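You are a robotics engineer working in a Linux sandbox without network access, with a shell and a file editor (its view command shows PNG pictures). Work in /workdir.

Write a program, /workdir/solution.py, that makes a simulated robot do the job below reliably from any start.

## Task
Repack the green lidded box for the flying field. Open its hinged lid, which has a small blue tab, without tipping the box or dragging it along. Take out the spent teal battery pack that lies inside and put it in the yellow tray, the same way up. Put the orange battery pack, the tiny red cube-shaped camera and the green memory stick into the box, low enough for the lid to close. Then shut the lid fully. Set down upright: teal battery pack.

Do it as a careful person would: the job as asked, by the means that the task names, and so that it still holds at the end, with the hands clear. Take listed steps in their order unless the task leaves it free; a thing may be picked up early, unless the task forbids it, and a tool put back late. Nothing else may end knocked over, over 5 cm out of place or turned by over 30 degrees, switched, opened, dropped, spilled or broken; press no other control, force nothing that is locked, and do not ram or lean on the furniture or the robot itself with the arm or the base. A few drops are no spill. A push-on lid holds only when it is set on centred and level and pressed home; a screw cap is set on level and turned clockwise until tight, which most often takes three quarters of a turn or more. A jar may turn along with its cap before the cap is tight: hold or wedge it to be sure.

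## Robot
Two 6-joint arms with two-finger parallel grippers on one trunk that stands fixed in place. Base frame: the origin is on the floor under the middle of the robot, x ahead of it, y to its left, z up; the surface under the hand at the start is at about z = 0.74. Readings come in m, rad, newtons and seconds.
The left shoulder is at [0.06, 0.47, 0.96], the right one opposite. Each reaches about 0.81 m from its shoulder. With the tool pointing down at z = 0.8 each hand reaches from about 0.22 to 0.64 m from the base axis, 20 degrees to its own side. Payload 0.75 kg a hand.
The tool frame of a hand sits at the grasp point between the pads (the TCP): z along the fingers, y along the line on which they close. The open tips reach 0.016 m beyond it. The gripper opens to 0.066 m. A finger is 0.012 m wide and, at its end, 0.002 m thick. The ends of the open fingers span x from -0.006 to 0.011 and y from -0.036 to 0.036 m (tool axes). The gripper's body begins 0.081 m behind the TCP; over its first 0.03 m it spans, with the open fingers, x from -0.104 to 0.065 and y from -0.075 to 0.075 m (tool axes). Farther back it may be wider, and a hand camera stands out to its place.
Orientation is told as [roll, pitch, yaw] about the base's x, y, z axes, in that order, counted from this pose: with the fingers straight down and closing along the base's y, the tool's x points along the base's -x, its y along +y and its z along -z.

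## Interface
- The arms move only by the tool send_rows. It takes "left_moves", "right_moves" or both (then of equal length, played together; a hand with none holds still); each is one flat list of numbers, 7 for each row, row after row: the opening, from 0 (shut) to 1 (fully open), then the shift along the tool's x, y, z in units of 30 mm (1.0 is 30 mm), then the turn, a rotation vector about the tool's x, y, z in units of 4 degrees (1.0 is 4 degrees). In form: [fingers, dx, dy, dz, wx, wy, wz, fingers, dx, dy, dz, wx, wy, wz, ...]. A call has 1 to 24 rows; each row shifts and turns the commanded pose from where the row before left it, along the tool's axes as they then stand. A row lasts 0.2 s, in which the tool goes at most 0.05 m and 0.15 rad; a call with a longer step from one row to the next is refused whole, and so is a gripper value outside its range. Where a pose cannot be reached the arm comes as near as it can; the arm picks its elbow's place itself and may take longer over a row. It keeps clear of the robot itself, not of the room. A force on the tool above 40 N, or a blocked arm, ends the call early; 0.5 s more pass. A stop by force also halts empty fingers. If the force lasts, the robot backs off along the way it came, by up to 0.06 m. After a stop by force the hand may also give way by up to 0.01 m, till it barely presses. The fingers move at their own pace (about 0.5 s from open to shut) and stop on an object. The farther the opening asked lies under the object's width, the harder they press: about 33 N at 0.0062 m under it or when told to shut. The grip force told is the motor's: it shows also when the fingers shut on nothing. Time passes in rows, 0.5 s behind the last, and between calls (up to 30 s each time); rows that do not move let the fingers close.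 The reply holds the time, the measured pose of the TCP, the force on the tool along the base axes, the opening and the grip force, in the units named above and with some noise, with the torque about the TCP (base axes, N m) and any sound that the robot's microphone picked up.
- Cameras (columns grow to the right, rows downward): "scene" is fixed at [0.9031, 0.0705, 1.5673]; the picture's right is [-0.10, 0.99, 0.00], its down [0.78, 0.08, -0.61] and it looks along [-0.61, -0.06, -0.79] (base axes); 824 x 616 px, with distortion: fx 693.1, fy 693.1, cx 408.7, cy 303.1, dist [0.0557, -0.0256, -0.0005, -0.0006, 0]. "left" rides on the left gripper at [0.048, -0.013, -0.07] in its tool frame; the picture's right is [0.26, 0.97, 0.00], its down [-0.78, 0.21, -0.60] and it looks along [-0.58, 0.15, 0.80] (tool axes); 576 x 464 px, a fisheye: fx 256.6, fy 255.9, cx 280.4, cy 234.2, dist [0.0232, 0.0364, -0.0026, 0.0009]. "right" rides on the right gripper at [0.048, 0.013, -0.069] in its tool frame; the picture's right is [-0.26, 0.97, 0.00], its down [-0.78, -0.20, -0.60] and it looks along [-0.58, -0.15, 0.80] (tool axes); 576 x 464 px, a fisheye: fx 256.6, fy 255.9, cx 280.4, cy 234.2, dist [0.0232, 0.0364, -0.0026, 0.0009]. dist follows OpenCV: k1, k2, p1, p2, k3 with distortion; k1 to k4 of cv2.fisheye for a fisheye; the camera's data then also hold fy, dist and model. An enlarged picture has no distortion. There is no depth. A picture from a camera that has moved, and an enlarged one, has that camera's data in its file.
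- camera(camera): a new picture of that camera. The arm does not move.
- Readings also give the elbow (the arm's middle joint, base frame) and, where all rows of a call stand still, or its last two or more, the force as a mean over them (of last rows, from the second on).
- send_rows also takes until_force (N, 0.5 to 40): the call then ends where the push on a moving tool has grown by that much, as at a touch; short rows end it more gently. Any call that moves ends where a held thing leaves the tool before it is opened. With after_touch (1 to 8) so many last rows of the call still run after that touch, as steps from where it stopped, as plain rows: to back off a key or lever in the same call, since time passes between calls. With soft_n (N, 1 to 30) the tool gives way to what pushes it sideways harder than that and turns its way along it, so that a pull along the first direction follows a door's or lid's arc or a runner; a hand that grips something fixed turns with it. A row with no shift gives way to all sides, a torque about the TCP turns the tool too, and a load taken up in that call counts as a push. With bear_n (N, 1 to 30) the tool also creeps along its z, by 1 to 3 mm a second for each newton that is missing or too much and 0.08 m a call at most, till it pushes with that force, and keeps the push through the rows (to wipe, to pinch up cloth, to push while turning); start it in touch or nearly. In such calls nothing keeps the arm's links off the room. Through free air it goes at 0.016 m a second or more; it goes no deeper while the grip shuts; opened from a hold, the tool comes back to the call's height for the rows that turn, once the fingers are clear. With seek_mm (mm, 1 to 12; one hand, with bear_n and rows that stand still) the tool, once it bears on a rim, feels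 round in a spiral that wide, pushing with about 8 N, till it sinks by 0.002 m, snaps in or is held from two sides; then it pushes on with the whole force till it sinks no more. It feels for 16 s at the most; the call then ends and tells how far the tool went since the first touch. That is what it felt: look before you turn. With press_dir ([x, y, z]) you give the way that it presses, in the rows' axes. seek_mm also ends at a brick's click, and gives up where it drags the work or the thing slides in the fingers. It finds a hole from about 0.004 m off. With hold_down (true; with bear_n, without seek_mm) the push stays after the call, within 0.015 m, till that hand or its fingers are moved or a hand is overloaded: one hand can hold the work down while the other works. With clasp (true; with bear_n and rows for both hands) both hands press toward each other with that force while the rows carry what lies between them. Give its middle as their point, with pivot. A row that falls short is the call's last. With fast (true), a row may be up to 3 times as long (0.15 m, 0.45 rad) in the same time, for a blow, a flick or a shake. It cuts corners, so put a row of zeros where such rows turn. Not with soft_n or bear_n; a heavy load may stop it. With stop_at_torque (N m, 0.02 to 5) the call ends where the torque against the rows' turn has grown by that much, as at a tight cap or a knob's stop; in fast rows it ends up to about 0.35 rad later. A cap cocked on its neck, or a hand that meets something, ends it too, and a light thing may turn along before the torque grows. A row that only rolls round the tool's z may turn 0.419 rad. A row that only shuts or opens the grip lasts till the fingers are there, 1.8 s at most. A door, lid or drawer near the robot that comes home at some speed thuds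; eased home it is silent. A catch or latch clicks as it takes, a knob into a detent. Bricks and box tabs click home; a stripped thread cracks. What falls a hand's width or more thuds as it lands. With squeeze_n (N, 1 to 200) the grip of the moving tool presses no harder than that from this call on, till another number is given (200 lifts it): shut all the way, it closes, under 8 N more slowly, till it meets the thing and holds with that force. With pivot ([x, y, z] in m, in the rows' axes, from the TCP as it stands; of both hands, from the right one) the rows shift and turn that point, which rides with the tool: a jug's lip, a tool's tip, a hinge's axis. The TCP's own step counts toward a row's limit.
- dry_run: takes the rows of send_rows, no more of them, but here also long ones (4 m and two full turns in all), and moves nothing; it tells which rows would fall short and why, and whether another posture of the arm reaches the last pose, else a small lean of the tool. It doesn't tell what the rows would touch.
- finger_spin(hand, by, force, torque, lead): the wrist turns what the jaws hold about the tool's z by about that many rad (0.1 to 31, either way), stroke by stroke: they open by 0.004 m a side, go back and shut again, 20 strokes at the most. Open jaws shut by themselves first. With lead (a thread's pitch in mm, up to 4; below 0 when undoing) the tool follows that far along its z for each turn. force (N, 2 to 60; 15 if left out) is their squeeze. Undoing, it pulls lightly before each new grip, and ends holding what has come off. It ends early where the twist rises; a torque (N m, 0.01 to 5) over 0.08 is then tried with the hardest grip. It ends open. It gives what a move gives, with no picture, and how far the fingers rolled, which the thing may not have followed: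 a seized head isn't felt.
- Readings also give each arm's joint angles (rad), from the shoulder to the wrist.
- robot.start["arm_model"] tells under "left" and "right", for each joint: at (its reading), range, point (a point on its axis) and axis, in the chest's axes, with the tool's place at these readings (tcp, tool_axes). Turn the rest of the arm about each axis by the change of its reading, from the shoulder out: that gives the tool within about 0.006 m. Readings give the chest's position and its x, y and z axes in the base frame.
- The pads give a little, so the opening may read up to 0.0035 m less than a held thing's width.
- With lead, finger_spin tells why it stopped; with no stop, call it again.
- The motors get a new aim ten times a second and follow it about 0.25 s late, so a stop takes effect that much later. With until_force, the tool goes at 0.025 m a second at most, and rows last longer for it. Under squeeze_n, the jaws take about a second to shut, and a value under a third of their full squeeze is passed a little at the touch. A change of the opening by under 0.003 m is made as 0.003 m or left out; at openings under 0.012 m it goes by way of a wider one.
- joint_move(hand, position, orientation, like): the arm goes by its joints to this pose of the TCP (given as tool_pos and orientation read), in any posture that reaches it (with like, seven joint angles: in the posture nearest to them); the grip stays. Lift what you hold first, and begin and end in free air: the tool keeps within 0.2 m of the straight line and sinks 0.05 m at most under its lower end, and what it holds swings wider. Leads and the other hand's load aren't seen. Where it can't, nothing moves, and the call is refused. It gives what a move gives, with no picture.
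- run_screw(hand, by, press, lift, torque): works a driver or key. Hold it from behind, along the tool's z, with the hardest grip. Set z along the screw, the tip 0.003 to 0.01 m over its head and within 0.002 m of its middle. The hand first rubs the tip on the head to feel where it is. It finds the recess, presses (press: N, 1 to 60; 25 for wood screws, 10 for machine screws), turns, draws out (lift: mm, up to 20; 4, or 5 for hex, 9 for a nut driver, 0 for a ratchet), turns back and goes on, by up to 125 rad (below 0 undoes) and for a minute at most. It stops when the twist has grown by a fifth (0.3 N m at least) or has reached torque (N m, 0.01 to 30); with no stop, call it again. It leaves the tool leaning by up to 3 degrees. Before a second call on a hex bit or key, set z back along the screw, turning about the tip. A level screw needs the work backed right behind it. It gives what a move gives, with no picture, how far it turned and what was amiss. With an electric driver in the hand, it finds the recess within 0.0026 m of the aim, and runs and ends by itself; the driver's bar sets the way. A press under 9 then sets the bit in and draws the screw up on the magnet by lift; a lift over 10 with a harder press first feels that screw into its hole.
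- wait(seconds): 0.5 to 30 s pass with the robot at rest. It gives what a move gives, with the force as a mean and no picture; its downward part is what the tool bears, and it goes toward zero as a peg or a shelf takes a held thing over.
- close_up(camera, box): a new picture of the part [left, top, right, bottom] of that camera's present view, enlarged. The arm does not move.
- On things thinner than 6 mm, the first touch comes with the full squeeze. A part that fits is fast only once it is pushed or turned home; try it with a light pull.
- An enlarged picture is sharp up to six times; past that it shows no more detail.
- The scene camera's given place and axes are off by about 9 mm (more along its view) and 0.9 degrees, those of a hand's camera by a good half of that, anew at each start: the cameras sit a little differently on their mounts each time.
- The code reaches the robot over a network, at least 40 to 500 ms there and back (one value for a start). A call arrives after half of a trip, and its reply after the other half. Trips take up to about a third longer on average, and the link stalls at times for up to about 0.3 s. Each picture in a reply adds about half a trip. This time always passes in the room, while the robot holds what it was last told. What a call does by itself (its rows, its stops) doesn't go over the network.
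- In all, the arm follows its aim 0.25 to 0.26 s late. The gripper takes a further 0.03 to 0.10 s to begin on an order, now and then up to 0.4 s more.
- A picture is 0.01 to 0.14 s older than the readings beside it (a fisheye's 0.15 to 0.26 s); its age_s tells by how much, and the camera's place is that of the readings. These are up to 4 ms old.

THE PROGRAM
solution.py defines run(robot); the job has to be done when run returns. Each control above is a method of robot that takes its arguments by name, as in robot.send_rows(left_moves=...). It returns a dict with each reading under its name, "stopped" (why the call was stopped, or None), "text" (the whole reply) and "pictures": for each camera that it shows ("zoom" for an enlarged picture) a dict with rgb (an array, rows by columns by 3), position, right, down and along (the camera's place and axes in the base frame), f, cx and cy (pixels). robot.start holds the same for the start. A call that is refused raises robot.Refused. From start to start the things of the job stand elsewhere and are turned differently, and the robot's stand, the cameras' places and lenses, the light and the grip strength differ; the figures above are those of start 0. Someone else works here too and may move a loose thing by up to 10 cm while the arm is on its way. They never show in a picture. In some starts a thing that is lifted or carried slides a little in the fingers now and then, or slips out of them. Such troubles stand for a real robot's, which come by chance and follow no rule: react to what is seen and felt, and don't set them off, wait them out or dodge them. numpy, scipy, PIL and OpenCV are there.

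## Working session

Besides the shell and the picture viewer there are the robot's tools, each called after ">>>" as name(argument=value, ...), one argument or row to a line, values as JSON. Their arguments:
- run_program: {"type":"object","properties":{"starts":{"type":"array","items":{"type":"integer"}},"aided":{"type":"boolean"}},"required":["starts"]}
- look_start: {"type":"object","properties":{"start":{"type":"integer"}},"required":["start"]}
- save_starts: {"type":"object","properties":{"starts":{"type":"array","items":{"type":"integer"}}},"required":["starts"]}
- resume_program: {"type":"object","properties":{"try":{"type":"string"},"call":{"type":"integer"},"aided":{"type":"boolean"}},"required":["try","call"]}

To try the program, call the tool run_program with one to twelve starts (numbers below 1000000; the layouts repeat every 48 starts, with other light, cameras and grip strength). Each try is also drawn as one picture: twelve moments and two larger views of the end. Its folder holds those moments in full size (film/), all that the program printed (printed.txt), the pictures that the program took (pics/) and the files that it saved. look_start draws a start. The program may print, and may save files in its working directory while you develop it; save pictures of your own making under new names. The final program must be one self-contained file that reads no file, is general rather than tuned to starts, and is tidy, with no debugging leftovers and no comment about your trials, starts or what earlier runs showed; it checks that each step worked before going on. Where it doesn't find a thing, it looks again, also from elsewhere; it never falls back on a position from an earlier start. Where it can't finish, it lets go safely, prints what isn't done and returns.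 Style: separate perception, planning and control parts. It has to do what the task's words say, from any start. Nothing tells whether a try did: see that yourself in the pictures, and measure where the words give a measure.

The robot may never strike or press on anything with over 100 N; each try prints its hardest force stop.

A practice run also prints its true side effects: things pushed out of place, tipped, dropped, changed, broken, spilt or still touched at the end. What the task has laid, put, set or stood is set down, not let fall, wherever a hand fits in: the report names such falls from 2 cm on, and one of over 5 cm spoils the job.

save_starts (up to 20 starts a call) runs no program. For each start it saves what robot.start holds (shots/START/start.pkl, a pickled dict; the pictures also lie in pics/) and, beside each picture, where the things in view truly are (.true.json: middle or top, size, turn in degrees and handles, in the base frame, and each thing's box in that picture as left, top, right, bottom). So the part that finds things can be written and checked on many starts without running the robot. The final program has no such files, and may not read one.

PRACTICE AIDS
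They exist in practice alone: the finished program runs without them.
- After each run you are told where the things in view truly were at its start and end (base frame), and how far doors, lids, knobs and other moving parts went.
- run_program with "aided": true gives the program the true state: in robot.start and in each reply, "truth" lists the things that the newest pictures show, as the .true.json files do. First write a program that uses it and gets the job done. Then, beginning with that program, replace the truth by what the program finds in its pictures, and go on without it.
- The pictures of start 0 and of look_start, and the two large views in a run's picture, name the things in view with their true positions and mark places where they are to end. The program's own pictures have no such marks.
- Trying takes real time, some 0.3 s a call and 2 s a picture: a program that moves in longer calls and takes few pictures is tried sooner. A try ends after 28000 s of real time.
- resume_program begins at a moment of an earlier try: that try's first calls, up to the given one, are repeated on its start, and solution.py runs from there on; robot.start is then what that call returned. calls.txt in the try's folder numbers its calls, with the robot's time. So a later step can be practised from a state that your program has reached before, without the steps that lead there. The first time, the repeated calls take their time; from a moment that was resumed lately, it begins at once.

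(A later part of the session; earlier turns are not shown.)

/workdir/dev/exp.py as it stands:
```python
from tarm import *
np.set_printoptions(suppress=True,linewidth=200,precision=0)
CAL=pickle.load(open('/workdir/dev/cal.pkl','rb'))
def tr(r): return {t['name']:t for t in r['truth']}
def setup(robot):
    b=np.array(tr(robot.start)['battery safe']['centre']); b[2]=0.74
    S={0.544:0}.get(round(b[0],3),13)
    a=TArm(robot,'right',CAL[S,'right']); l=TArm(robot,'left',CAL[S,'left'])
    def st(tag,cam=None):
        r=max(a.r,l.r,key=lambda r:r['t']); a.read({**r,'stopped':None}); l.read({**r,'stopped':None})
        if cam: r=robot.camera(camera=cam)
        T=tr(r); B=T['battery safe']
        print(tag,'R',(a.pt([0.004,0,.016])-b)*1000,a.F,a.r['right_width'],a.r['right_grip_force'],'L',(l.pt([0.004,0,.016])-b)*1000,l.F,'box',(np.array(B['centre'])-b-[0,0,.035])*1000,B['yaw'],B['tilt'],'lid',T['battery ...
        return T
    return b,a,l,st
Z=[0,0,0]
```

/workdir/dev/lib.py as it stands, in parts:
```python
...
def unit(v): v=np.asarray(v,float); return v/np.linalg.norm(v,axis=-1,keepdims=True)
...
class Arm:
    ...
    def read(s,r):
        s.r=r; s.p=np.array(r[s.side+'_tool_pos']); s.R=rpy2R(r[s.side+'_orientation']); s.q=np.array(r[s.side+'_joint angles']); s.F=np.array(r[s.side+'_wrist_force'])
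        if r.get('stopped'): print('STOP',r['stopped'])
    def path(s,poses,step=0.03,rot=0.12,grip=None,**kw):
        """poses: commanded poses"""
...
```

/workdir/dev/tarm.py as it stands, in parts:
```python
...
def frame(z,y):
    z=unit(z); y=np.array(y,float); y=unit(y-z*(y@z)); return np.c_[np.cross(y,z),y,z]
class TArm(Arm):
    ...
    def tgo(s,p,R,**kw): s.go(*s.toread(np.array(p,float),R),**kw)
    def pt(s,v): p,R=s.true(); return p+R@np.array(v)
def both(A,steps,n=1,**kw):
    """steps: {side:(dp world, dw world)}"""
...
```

View /workdir/v/a.png

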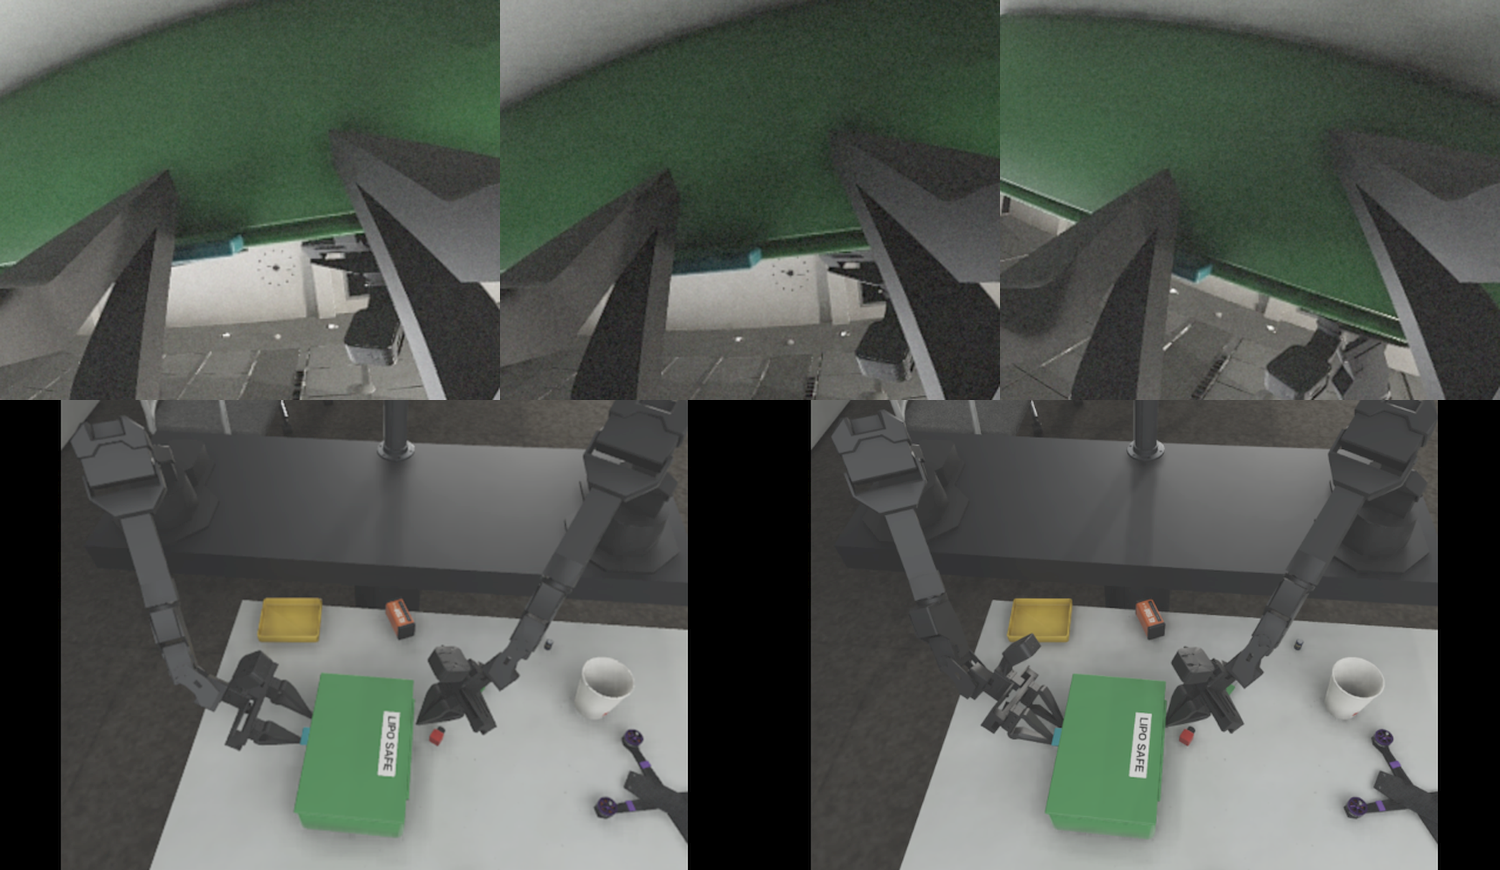

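```bash
cd /workdir; cat > solution.py <<'E'
import sys; sys.path.insert(0,'/workdir/dev')
from exp import *
def run(robot):
    b,a,l,st=setup(robot); b0=b.copy()
    PA=np.array([.002,0,.016])
    def sh(tag):
        r={**max(a.r,l.r,key=lambda r:r['t']),'stopped':None}; l.read(r); a.read(r)
        T=tr(l.r); B=T['battery safe']
        print(tag,'R',(a.pt(PA)-b)*1000,a.F,'L',(l.pt(PA)-b)*1000,l.F,'box',(np.array(B['centre'])-b0-[0,0,.035])*1000,B['yaw'],B['tilt']); return T
    # table drag
    sho=np.array([0.06,-0.47,0]); rad=unit([0.4,0.25,0]); tan=np.cross([0,0,1],rad); p0=sho+rad*0.47+[0,0,0.74]
    for tilt,sg in [(0,1),(35,1),(35,-1)]:
        z=rad*np.sin(D(tilt))+np.array([0,0,-np.cos(D(tilt))]); R=frame(z,tan)
        if sg<0: z=-rad*np.sin(D(25))+np.array([0,0,-np.cos(D(25))]); R=frame(z,tan)
        p=p0-R@PA
        a.tgo(p+[0,0,0.08],R,fix=0,grip=0); a.tgo(p+[0,0,0.008],R,fix=1); z0=a.pt(PA)[2]
        a.path([(a.pc+[0,0,-0.035]-rad*0.006,a.Rc)],step=0.01); o=f'tilt {tilt*sg} z {(a.pt(PA)[2]-.74)*1000:.1f}:'
        for k in range(3):
            a.path([(a.pc-tan*0.016,a.Rc)],step=0.004); o+=f' [d {(a.pt(PA)-p0)@tan*1000:.0f} Ft {a.F@tan:.1f} Fz {a.F[2]:.0f}]'
        print(o)
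        a.path([(a.p+[0,0,0.08],a.Rc)]); a.path([(a.pc+tan*0.02,a.Rc)],step=0.004); print('  free',round(a.F@tan,1))
    RL=Rz(D(20))@Rx(D(-50))@Rz(D(-90))@DOWN; tl=b+[-0.04,0.09,0.045]-RL@PA
    l.tgo(tl+[0,0.02,0.09],RL,fix=0,grip=0); l.tgo(tl+[0,0.01,0.0],RL,fix=0); l.tgo(tl,RL,fix=2)
    R=Rx(D(50))@Rz(D(90))@DOWN; p=b+[-0.04,-0.09,0.045]-R@PA
    a.tgo(p+[0,-0.03,0.12],R,fix=0); a.tgo(p+[0,-0.02,0.0],R,fix=1); a.tgo(p,R,fix=2); sh('at')
    for k in range(4):
        both([a,l],{'right':([-0.004,0.008,0.002],Z),'left':([-0.004,-0.008,0.002],Z)})
    sh('sq')
    for k in range(4):
        both([a,l],{'right':([0,0,0.012],Z),'left':([0,0,0.012],Z)}); T=sh('up')
E
```

```text
(no output)
```

>>> run_program(
  starts=[0],
  aided=true,
)

```text
start 0: the program ran to its end; ended at 77 s after 49 calls; force stops 2, the hardest at 48 N; side effects: none; picture: runs/017_start0/film.png
truly, at the start (base frame, m): battery safe lid middle [0.544, -0.001, 0.813], turned to -0.0 degrees (shut 0.0, open 115.0); yellow reject tray middle [0.263, -0.174, 0.75], turned -85.0 degrees; battery pack middle [0.247, 0.045, 0.759], turned -154.0 degrees; battery safe middle [0.544, 0.0, 0.775], turned 0.0 degrees; mini camera middle [0.489, 0.128, 0.749], turned -119.0 degrees; memory stick middle [0.389, 0.197, 0.744], turned 147.0 degrees; capacitor middle [0.279, 0.332, 0.751], turned 45.0 degrees; paper cup middle [0.401, 0.395, 0.786], turned 133.0 degrees
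truly, at the end (base frame, m): battery safe lid middle [0.544, -0.017, 0.813], turned to -0.0 degrees (shut 0.0, open 115.0); yellow reject tray middle [0.263, -0.174, 0.75], turned -85.0 degrees; battery pack middle [0.247, 0.045, 0.759], turned -154.0 degrees; battery safe middle [0.544, -0.016, 0.775], turned 4.0 degrees; mini camera middle [0.489, 0.128, 0.749], turned -119.0 degrees; memory stick middle [0.389, 0.197, 0.744], turned 147.0 degrees; wire reel middle [0.753, 0.179, 0.753], turned -49.0 degrees; paper cup middle [0.401, 0.395, 0.786], turned 133.0 degrees; capacitor middle [0.279, 0.332, 0.751], turned 45.0 degrees; capacitor middle [0.337, 0.453, 0.751], turned 96.0 degrees; half-built quadcopter middle [0.563, 0.484, 0.758], turned 63.0 degrees
truly, parts that move: battery safe lid turns from 0 (shut) to 115 (open) degrees: -0 at the start, -0 to -0 on the way, -0 at the end
STOP stopped in row 4 (right hand): the force on the tool passed its limit at 48 N (the readings are from after the stop); the commanded pose is now the measured one
tilt 0 z -0.4: [d -15 Ft 1.1 Fz 2] [d -32 Ft 1.2 Fz 1] [d -48 Ft 2.1 Fz 2]
  free -1.8
STOP stopped in row 4 (right hand): the force on the tool passed its limit at 46 N (the readings are from after the stop); the commanded pose is now the measured one
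tilt 35 z 4.2: [d -9 Ft 2.9 Fz 3] [d -24 Ft 3.6 Fz 5] [d -44 Ft 1.5 Fz 6]
  free -1.8
tilt -35 z 127.5: [d -34 Ft 2.8 Fz -1] [d -52 Ft 2.8 Fz -2] [d -68 Ft 5.0 Fz -2]
  free -3.1
at R [-267. -686.  755.] [ 1.  0. -8.] L [-40.  89.  43.] [-2.  2.  2.] box [0. 0. 0.] 0.0 0
sq R [-285. -687.  783.] [-1.  4. -2.] L [-59.  63.  41.] [-5.  6. -0.] box [  0. -15.   0.] 4.0 0
up R [-285. -687.  783.] [-2.  5. -2.] L [-61.  62.  42.] [  4.  -0. -10.] box [  0. -15.   0.] 4.0 0
up R [-283. -691.  781.] [-5.  7. -5.] L [-59.  62.  54.] [ 4. -2. -8.] box [  0. -16.   0.] 4.0 0
up R [-283. -692.  781.] [-2.  5. -3.] L [-58.  62.  66.] [ 2. -0. -8.] box [  0. -16.   0.] 4.0 0
up R [-282. -692.  780.] [-3.  4.  0.] L [-58.  61.  79.] [ 0.  0. -8.] box [  0. -16.   0.] 4.0 0
```

```bash
cd /workdir; python - <<'E'
import pickle,numpy as np
np.set_printoptions(suppress=True,precision=4,linewidth=200)
d=pickle.load(open('shots/0/start.pkl','rb'))
for s in('right','left'):
    m=d['arm_model'][s]
    print(s,m.keys())
    for i in range(7): print(m['at'][i],m['range'][i],m['point'][i],m['axis'][i])
    print(m['tcp'],m['tool_axes'])
P=[]
for s in range(48):
    d=pickle.load(open(f'shots/{s}/start.pkl','rb'))
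    P.append(np.r_[np.array(d['arm_model']['right']['point'][1])+d['chest position'],np.array(d['arm_model']['left']['point'][1])+d['chest position'],d['right_tool_pos'],d['left_tool_pos'],d['right_orientation']])
P=np.array(P); print(P.min(0),P.max(0),sep='\n')
E
```

```text
right dict_keys(['at', 'range', 'point', 'axis', 'slides', 'tcp', 'tool_axes'])
1.04074 [-3.05433, 3.05433] [0.06, -0.47, -0.0481] [0.0, 0.0, 1.0]
0.14783 [-1.81514, 1.22173] [0.06, -0.47, 0.0] [-0.8628, 0.5056, 0.0]
0.0 [0.0, 0.0] [0.06, -0.47, 0.0] [0.0, 0.0, 0.0]
1.30411 [0.03491, 3.10669] [0.1121, -0.381, 0.288] [-0.8628, 0.5056, 0.0]
0.00052 [-3.05433, 3.05433] [0.2125, -0.2097, 0.3117] [0.502, 0.8567, 0.1186]
1.70187 [-1.8326, 2.19911] [0.2627, -0.124, 0.3235] [-0.8628, 0.5055, 0.0005]
1.03917 [-3.05433, 3.05433] [0.262, -0.1251, 0.2188] [-0.0066, -0.0103, -0.9999]
[0.2615, -0.1261, 0.1238] [[-1.0, -0.0007, 0.0058], [-0.0008, 0.9999, -0.0103], [-0.0058, -0.0103, -0.9999]]
left dict_keys(['at', 'range', 'point', 'axis', 'slides', 'tcp', 'tool_axes'])
0.87057 [-3.05433, 3.05433] [0.06, 0.47, -0.048] [0.0, 0.0, -1.0]
0.10996 [-1.81514, 1.22173] [0.06, 0.47, 0.0] [0.7647, 0.6444, 0.0]
0.0 [0.0, 0.0] [0.06, 0.47, 0.0] [0.0, 0.0, 0.0]
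1.28247 [0.03491, 3.10669] [0.1194, 0.3996, 0.2917] [0.7647, 0.6444, 0.0]
0.0 [-3.05433, 3.05433] [0.2462, 0.249, 0.3271] [-0.6342, 0.7526, -0.1774]
1.76243 [-1.8326, 2.19911] [0.3096, 0.1738, 0.3449] [0.7647, 0.6444, -0.0001]
0.86952 [-3.05433, 3.05433] [0.3087, 0.1748, 0.2401] [0.0086, -0.0101, 0.9999]
[0.308, 0.1758, 0.1451] [[-1.0, 0.0003, 0.0078], [0.0004, 0.9999, 0.0101], [-0.0078, 0.0101, -0.9999]]
[ 0.0597 -0.4703  0.9598  0.0597  0.4697  0.9598  0.2568 -0.4381  1.0825  0.2603  0.0274  1.0674 -0.012   0.003  -0.005 ]
[ 0.0602 -0.4698  0.9603  0.0602  0.4702  0.9603  0.3907 -0.0402  1.1731  0.3594  0.6789  1.1572 -0.001   0.009   0.003 ]
```

```bash
mkdir -p /workdir/src; cd /workdir; cat > src/a_geometry.py <<'E'
import numpy as np
import cv2
from scipy import ndimage
from scipy.spatial import ConvexHull
from scipy.spatial.transform import Rotation

# ----------------------------------------------------------------------------
# Geometry
# ----------------------------------------------------------------------------

X, Y, Z = np.eye(3)
DOWN = np.diag([-1.0, 1.0, -1.0])
rad = np.radians


def unit(v):
    v = np.asarray(v, float)
    return v / (np.linalg.norm(v, axis=-1, keepdims=True) + 1e-12)


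def turn(vector):
    """Rotation matrix of a rotation vector."""
    return Rotation.from_rotvec(np.asarray(vector, float)).as_matrix()


def turn_vector(matrix):
    return Rotation.from_matrix(matrix).as_rotvec()


def about(axis, angle):
    """Rotation matrices about the base axis number `axis`, for any array of angles."""
    angle = np.asarray(angle, float)
    i, j = (axis + 1) % 3, (axis + 2) % 3
    m = np.zeros(angle.shape + (3, 3))
    m[..., axis, axis] = 1.0
    m[..., i, i] = m[..., j, j] = np.cos(angle)
    m[..., j, i] = np.sin(angle)
    m[..., i, j] = -m[..., j, i]
    return m


def rot_x(angle):
    return about(0, angle)


def rot_y(angle):
    return about(1, angle)


def rot_z(angle):
    return about(2, angle)


def wrap(angle, period=2 * np.pi):
    return (angle + period / 2) % period - period / 2


class Kinematics:
    """Nominal model of one arm. Joints: waist, shoulder, elbow, forearm roll, wrist pitch, wrist roll."""

    REAL = [0, 1, 3, 4, 5, 6]

    def __init__(self, start, side):
        model = start["arm_model"][side]
        mirror = np.sign(model["axis"][0][2])
        self.signs = np.array([mirror, 1, 1, mirror, 1, mirror])
        shoulder, elbow, wrist = (np.array(model["point"][i]) for i in (1, 3, 5))
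        self.shoulder = shoulder + start["chest position"]
        self.upper = np.linalg.norm(elbow - shoulder)
        self.fore = np.linalg.norm(wrist - elbow)
        self.hand = np.linalg.norm(np.array(model["tcp"]) - wrist)
        heading = rot_z(mirror * model["at"][0]) @ X
        self.crook = np.arctan2((elbow - shoulder) @ heading, (elbow - shoulder)[2]) - model["at"][1]
        self.low, self.high = np.array(model["range"], float)[self.REAL].T

    def from_reading(self, angles):
        return np.array(angles)[self.REAL] * self.signs

    def to_reading(self, q):
        return [float(v) for v in np.insert(q * self.signs, 2, 0.0)]

    def links(self, q):
        """Elbow, wrist, TCP, tool axes and joint axes, for any array of joint vectors."""
        q = np.asarray(q, float)
        waist = rot_z(q[..., 0])
        elbow = self.shoulder + self.upper * (waist @ rot_y(q[..., 1] + self.crook))[..., 2]
        fore = waist @ rot_y(q[..., 1] + q[..., 2]) @ rot_z(q[..., 3])
        wrist = elbow + self.fore * fore[..., 2]
        tool = fore @ rot_y(q[..., 4]) @ rot_z(q[..., 5])
        axes = np.stack([waist[..., 2], waist[..., 1], waist[..., 1], fore[..., 2], fore[..., 1], tool[..., 2]], -2)
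        return elbow, wrist, wrist + self.hand * tool[..., 2], tool, axes

    def pose(self, q):
        return self.links(q)[2:4]

    def jacobian(self, q):
        elbow, wrist, tcp, _, axes = self.links(q)
        pivots = np.array([self.shoulder, self.shoulder, elbow, wrist, wrist, wrist])
        return np.vstack([np.cross(axes, tcp - pivots).T, axes.T])

    def weight(self, q):
        """Rough torque (N m) of the arm's own weight about each joint."""
        elbow, wrist, _, tool, axes = self.links(q)
        hand = wrist + 0.08 * tool[..., 2] - 0.01 * tool[..., 0]
        masses = [(1, 0.8, (self.shoulder + elbow) / 2), (2, 0.8, (elbow + wrist) / 2), (5, 0.9, hand)]
        pivots = [self.shoulder, self.shoulder, elbow, wrist, wrist, wrist]
        torque = np.zeros(np.shape(q))
        for i in range(1, 6):
            lever = sum(mass * (centre - pivots[i]) for last, mass, centre in masses if last >= i)
            torque[..., i] = 9.8 * (lever[..., 0] * axes[..., i, 1] - lever[..., 1] * axes[..., i, 0])
        return torque

    def solve(self, position, tool, near=None, margin=0.0):
        """Elbow-up joint vector for a pose, or None. The wrist bends down unless `near` has it otherwise."""
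        reach = position - self.hand * tool[:, 2] - self.shoulder
        span = np.linalg.norm(reach)
        cosine = (span ** 2 - self.upper ** 2 - self.fore ** 2) / (2 * self.upper * self.fore)
        if abs(cosine) > 1:
            return None
        bend = np.arccos(cosine)
        lift = np.arctan2(np.hypot(*reach[:2]), reach[2])
        lift -= np.arctan2(self.fore * np.sin(bend), self.upper + self.fore * cosine)
        q = np.array([np.arctan2(reach[1], reach[0]), lift - self.crook, bend + self.crook, 0, 0, 0])
        m = (rot_z(q[0]) @ rot_y(q[1] + q[2])).T @ tool
        q[3:] = np.arctan2(m[1, 2], m[0, 2]), np.arccos(np.clip(m[2, 2], -1, 1)), np.arctan2(m[2, 1], -m[2, 0])
        if near is not None:
            if abs(wrap(q[3] - near[3])) > np.pi / 2:
                q[3:] = q[3] + np.pi, -q[4], q[5] + np.pi
            q[[3, 5]] = near[[3, 5]] + wrap(q[[3, 5]] - near[[3, 5]])
        return q if np.all((q > self.low + margin) & (q < self.high - margin)) else None
E
cat > dev/hyst_run.py <<'E'
import sys,pickle; exec(open('/workdir/src/a_geometry.py').read())
def run(robot):
    K={s:Kinematics(robot.start,s) for s in('right','left')}; rng=np.random.default_rng(1); log=[]; cmd={}
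    def rpy(R): return [float(v) for v in Rotation.from_matrix(R@DOWN).as_euler('xyz')]
    def target(s):
        k=K[s]; m=k.signs[0]
        while 1:
            r=rng.uniform(.3,.72); az=m*rng.uniform(0,0.5); p=k.shoulder+r*(rot_z(az)@X); p[2]=rng.uniform(.92,1.02)
            R=turn(np.cross(-Z,rot_z(az+rng.uniform(-.9,.9))@X)*rng.uniform(0,1.0))@rot_z(az+rng.uniform(-1,1))@DOWN
            q=k.solve(p,R,margin=.2)
            if q is not None and q[2]>.55 and q[4]>.3 and m*p[1]<-.12: return q
    for s in K:
        q=target(s); p,R=K[s].pose(q); r=robot.joint_move(hand=s,position=[float(v) for v in p],orientation=rpy(R),like=K[s].to_reading(q)); cmd[s]=q
    for it in range(70):
        if it%5==0: tg={s:target(s) for s in K}; n=22
        else: tg={s:cmd[s]+rng.normal(size=6)*[.02,.03,.03,.03,.03,.04]*rng.choice([.4,1.5]) for s in K}; n=int(rng.choice([2,5]))
        mv={}
        for s in K:
            tg[s]=cmd[s]+(tg[s]-cmd[s])*min(1,n*.1/abs(tg[s]-cmd[s]).sum(),n*0.04/abs(tg[s]-cmd[s])[:3].sum()/.7)
            P,R=K[s].pose(np.linspace(cmd[s],tg[s],n+1)); mv[s+'_moves']=[float(v) for i in range(n) for v in [1,*(R[i].T@(P[i+1]-P[i])/.03),*(turn_vector(R[i].T@R[i+1])/rad(4))]]; cmd[s]=tg[s]
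        r=robot.send_rows(**mv); log.append((dict(cmd),{k:v for k,v in r.items() if k not in('pictures','truth')},n))
        if r['stopped']: print(r['stopped']); break
    pickle.dump((robot.start,log),open('log.pkl','wb'))
E
cp dev/hyst_run.py solution.py; python - <<'E'
exec(open('/workdir/src/a_geometry.py').read())
import pickle
d=pickle.load(open('/workdir/shots/3/start.pkl','rb'))
for s in('right','left'):
    k=Kinematics(d,s); q=k.from_reading(d[s+'_joint angles']); p,R=k.pose(q); print(p-d[s+'_tool_pos'],k.solve(p,R)-q,k.upper,k.fore,k.hand,k.crook,k.weight(q))
E
```

```text
[-4.15569701e-04 -2.81194371e-04  4.46336846e-05] [ 0.00000000e+00  2.77555756e-17  0.00000000e+00  0.00000000e+00
 -2.22044605e-16 -1.11022302e-16] 0.30582029036674463 0.30004887935134833 0.19971026513426895 0.19601531013850249 [ 0.00000000e+00  5.29750175e+00  3.86869593e+00  5.39652095e-02
  6.11238619e-02 -4.42189535e-04]
[-4.08240763e-04 -3.90357687e-05 -8.94033099e-08] [ 0.00000000e+00 -4.44089210e-16  1.11022302e-15  1.07448145e-17
 -6.66133815e-16  0.00000000e+00] 0.3058314078050193 0.3000230324491771 0.19972315839681687 0.1959067542587845 [ 0.00000000e+00  7.44426672e+00  3.73157352e+00 -7.49100483e-02
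  3.07647530e-02  1.26936442e-03]
```

>>> run_program(
  starts=[0,13,6],
)

```text
start 0: the program ran to its end; ended at 159 s after 72 calls; force stops 0; side effects: none; picture: runs/018_start0/film.png
truly, at the start (base frame, m): battery safe lid middle [0.544, -0.001, 0.813], turned to -0.0 degrees (shut 0.0, open 115.0); yellow reject tray middle [0.263, -0.174, 0.75], turned -85.0 degrees; battery pack middle [0.247, 0.045, 0.759], turned -154.0 degrees; battery safe middle [0.544, 0.0, 0.775], turned 0.0 degrees; mini camera middle [0.489, 0.128, 0.749], turned -119.0 degrees; memory stick middle [0.389, 0.197, 0.744], turned 147.0 degrees; capacitor middle [0.279, 0.332, 0.751], turned 45.0 degrees; paper cup middle [0.401, 0.395, 0.786], turned 133.0 degrees
truly, at the end (base frame, m): battery safe lid middle [0.544, -0.001, 0.813], turned to -0.0 degrees (shut 0.0, open 115.0); yellow reject tray middle [0.263, -0.174, 0.75], turned -85.0 degrees; battery pack middle [0.247, 0.045, 0.759], turned -154.0 degrees; battery safe middle [0.544, 0.0, 0.775], turned 0.0 degrees; mini camera middle [0.489, 0.128, 0.749], turned -119.0 degrees; memory stick middle [0.389, 0.197, 0.744], turned 147.0 degrees; paper cup middle [0.401, 0.395, 0.786], turned 133.0 degrees; half-built quadcopter middle [0.563, 0.484, 0.758], turned 63.0 degrees; capacitor middle [0.337, 0.453, 0.751], turned 96.0 degrees; capacitor middle [0.279, 0.332, 0.751], turned 45.0 degrees; speed controller middle [0.444, 0.618, 0.743], turned 31.0 degrees; wire reel middle [0.753, 0.179, 0.753], turned -49.0 degrees
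truly, parts that move: battery safe lid turns from 0 (shut) to 115 (open) degrees: -0 at the start, -0 to -0 on the way, -0 at the end

start 13: the program ran to its end; ended at 173 s after 72 calls; force stops 0; side effects: none; picture: runs/018_start13/film.png
truly, at the start (base frame, m): battery safe lid middle [0.51, -0.049, 0.813], turned to -0.0 degrees (shut 0.0, open 115.0); yellow reject tray middle [0.463, -0.291, 0.75], turned 93.0 degrees; battery pack middle [0.319, -0.105, 0.759], turned -105.0 degrees; battery safe middle [0.51, -0.048, 0.775], turned 0.0 degrees; mini camera middle [0.34, 0.08, 0.749], turned -8.0 degrees; memory stick middle [0.345, -0.017, 0.744], turned -24.0 degrees; capacitor middle [0.329, 0.232, 0.751], turned 45.0 degrees; paper cup middle [0.451, 0.295, 0.786], turned 133.0 degrees; capacitor middle [0.387, 0.353, 0.751], turned 96.0 degrees
truly, at the end (base frame, m): battery safe lid middle [0.51, -0.049, 0.813], turned to -0.0 degrees (shut 0.0, open 115.0); yellow reject tray middle [0.463, -0.291, 0.75], turned 93.0 degrees; battery pack middle [0.319, -0.105, 0.759], turned -105.0 degrees; battery safe middle [0.51, -0.048, 0.775], turned 0.0 degrees; mini camera middle [0.34, 0.08, 0.749], turned -8.0 degrees; memory stick middle [0.345, -0.017, 0.744], turned -24.0 degrees; paper cup middle [0.451, 0.295, 0.786], turned 133.0 degrees; capacitor middle [0.387, 0.353, 0.751], turned 96.0 degrees; half-built quadcopter middle [0.613, 0.384, 0.758], turned 63.0 degrees; capacitor middle [0.329, 0.232, 0.751], turned 45.0 degrees; power lead middle [0.39, 0.562, 0.744], turned -82.0 degrees; wire reel middle [0.718, 0.131, 0.753], turned -49.0 degrees
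truly, parts that move: battery safe lid turns from 0 (shut) to 115 (open) degrees: -0 at the start, -0 to -0 on the way, -0 at the end

start 6: the program ran to its end; ended at 148 s after 72 calls; force stops 0; side effects: none; picture: runs/018_start6/film.png
truly, at the start (base frame, m): battery safe lid middle [0.495, -0.001, 0.813], turned to -0.0 degrees (shut 0.0, open 115.0); yellow reject tray middle [0.342, -0.204, 0.75], turned 154.0 degrees; battery pack middle [0.28, -0.07, 0.759], turned 92.0 degrees; battery safe middle [0.495, 0.0, 0.775], turned 0.0 degrees; mini camera middle [0.344, 0.134, 0.749], turned -88.0 degrees; memory stick middle [0.33, -0.014, 0.744], turned 92.0 degrees; capacitor middle [0.279, 0.332, 0.751], turned 45.0 degrees; paper cup middle [0.401, 0.395, 0.786], turned 133.0 degrees
truly, at the end (base frame, m): battery safe lid middle [0.495, -0.001, 0.813], turned to -0.0 degrees (shut 0.0, open 115.0); yellow reject tray middle [0.342, -0.204, 0.75], turned 154.0 degrees; battery pack middle [0.28, -0.07, 0.759], turned 92.0 degrees; battery safe middle [0.495, 0.0, 0.775], turned 0.0 degrees; mini camera middle [0.344, 0.134, 0.749], turned -88.0 degrees; memory stick middle [0.33, -0.014, 0.744], turned 92.0 degrees; paper cup middle [0.401, 0.395, 0.786], turned 133.0 degrees; half-built quadcopter middle [0.563, 0.484, 0.758], turned 63.0 degrees; capacitor middle [0.337, 0.453, 0.751], turned 96.0 degrees; capacitor middle [0.279, 0.332, 0.751], turned 45.0 degrees; wire reel middle [0.703, 0.179, 0.753], turned -49.0 degrees; speed controller middle [0.444, 0.618, 0.743], turned 31.0 degrees
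truly, parts that move: battery safe lid turns from 0 (shut) to 115 (open) degrees: -0 at the start, -0 to -0 on the way, -0 at the end
```

```bash
cd /workdir; cat > dev/hyst.py <<'E'
exec(open('/workdir/src/a_geometry.py').read())
import pickle, matplotlib; matplotlib.use('Agg'); import matplotlib.pyplot as plt
fig,ax=plt.subplots(2,6,figsize=(20,7))
for s,mk in zip([0,13,6],'o^s'):
    st,log=pickle.load(open(f'runs/018_start{s}/log.pkl','rb'))
    for row,sd in enumerate(['right','left']):
        k=Kinematics(st,sd); C=np.array([l[0][sd] for l in log]); Q=np.array([k.from_reading(l[1][sd+'_joint angles']) for l in log])
        dq=np.diff(Q,axis=0); e=(Q-C)[1:]; g=k.weight(Q[1:])
        for j in range(6):
            for sg,c in((1,'r'),(-1,'b')):
                m=sg*dq[:,j]>0.004; ax[row,j].plot(g[m,j] if 0<j<5 else dq[m,j],e[m,j]*1000,c+mk,ms=4,mfc='none' if s==13 else c,alpha=.7)
plt.tight_layout(); plt.savefig('v/a.png',dpi=75)
E
python dev/hyst.py
```

```text
Traceback (most recent call last):
  File "/workdir/dev/hyst.py", line 2, in <module>
    import pickle, matplotlib; matplotlib.use('Agg'); import matplotlib.pyplot as plt
    ^^^^^^^^^^^^^^^^^^^^^^^^^
ModuleNotFoundError: No module named 'matplotlib'
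```

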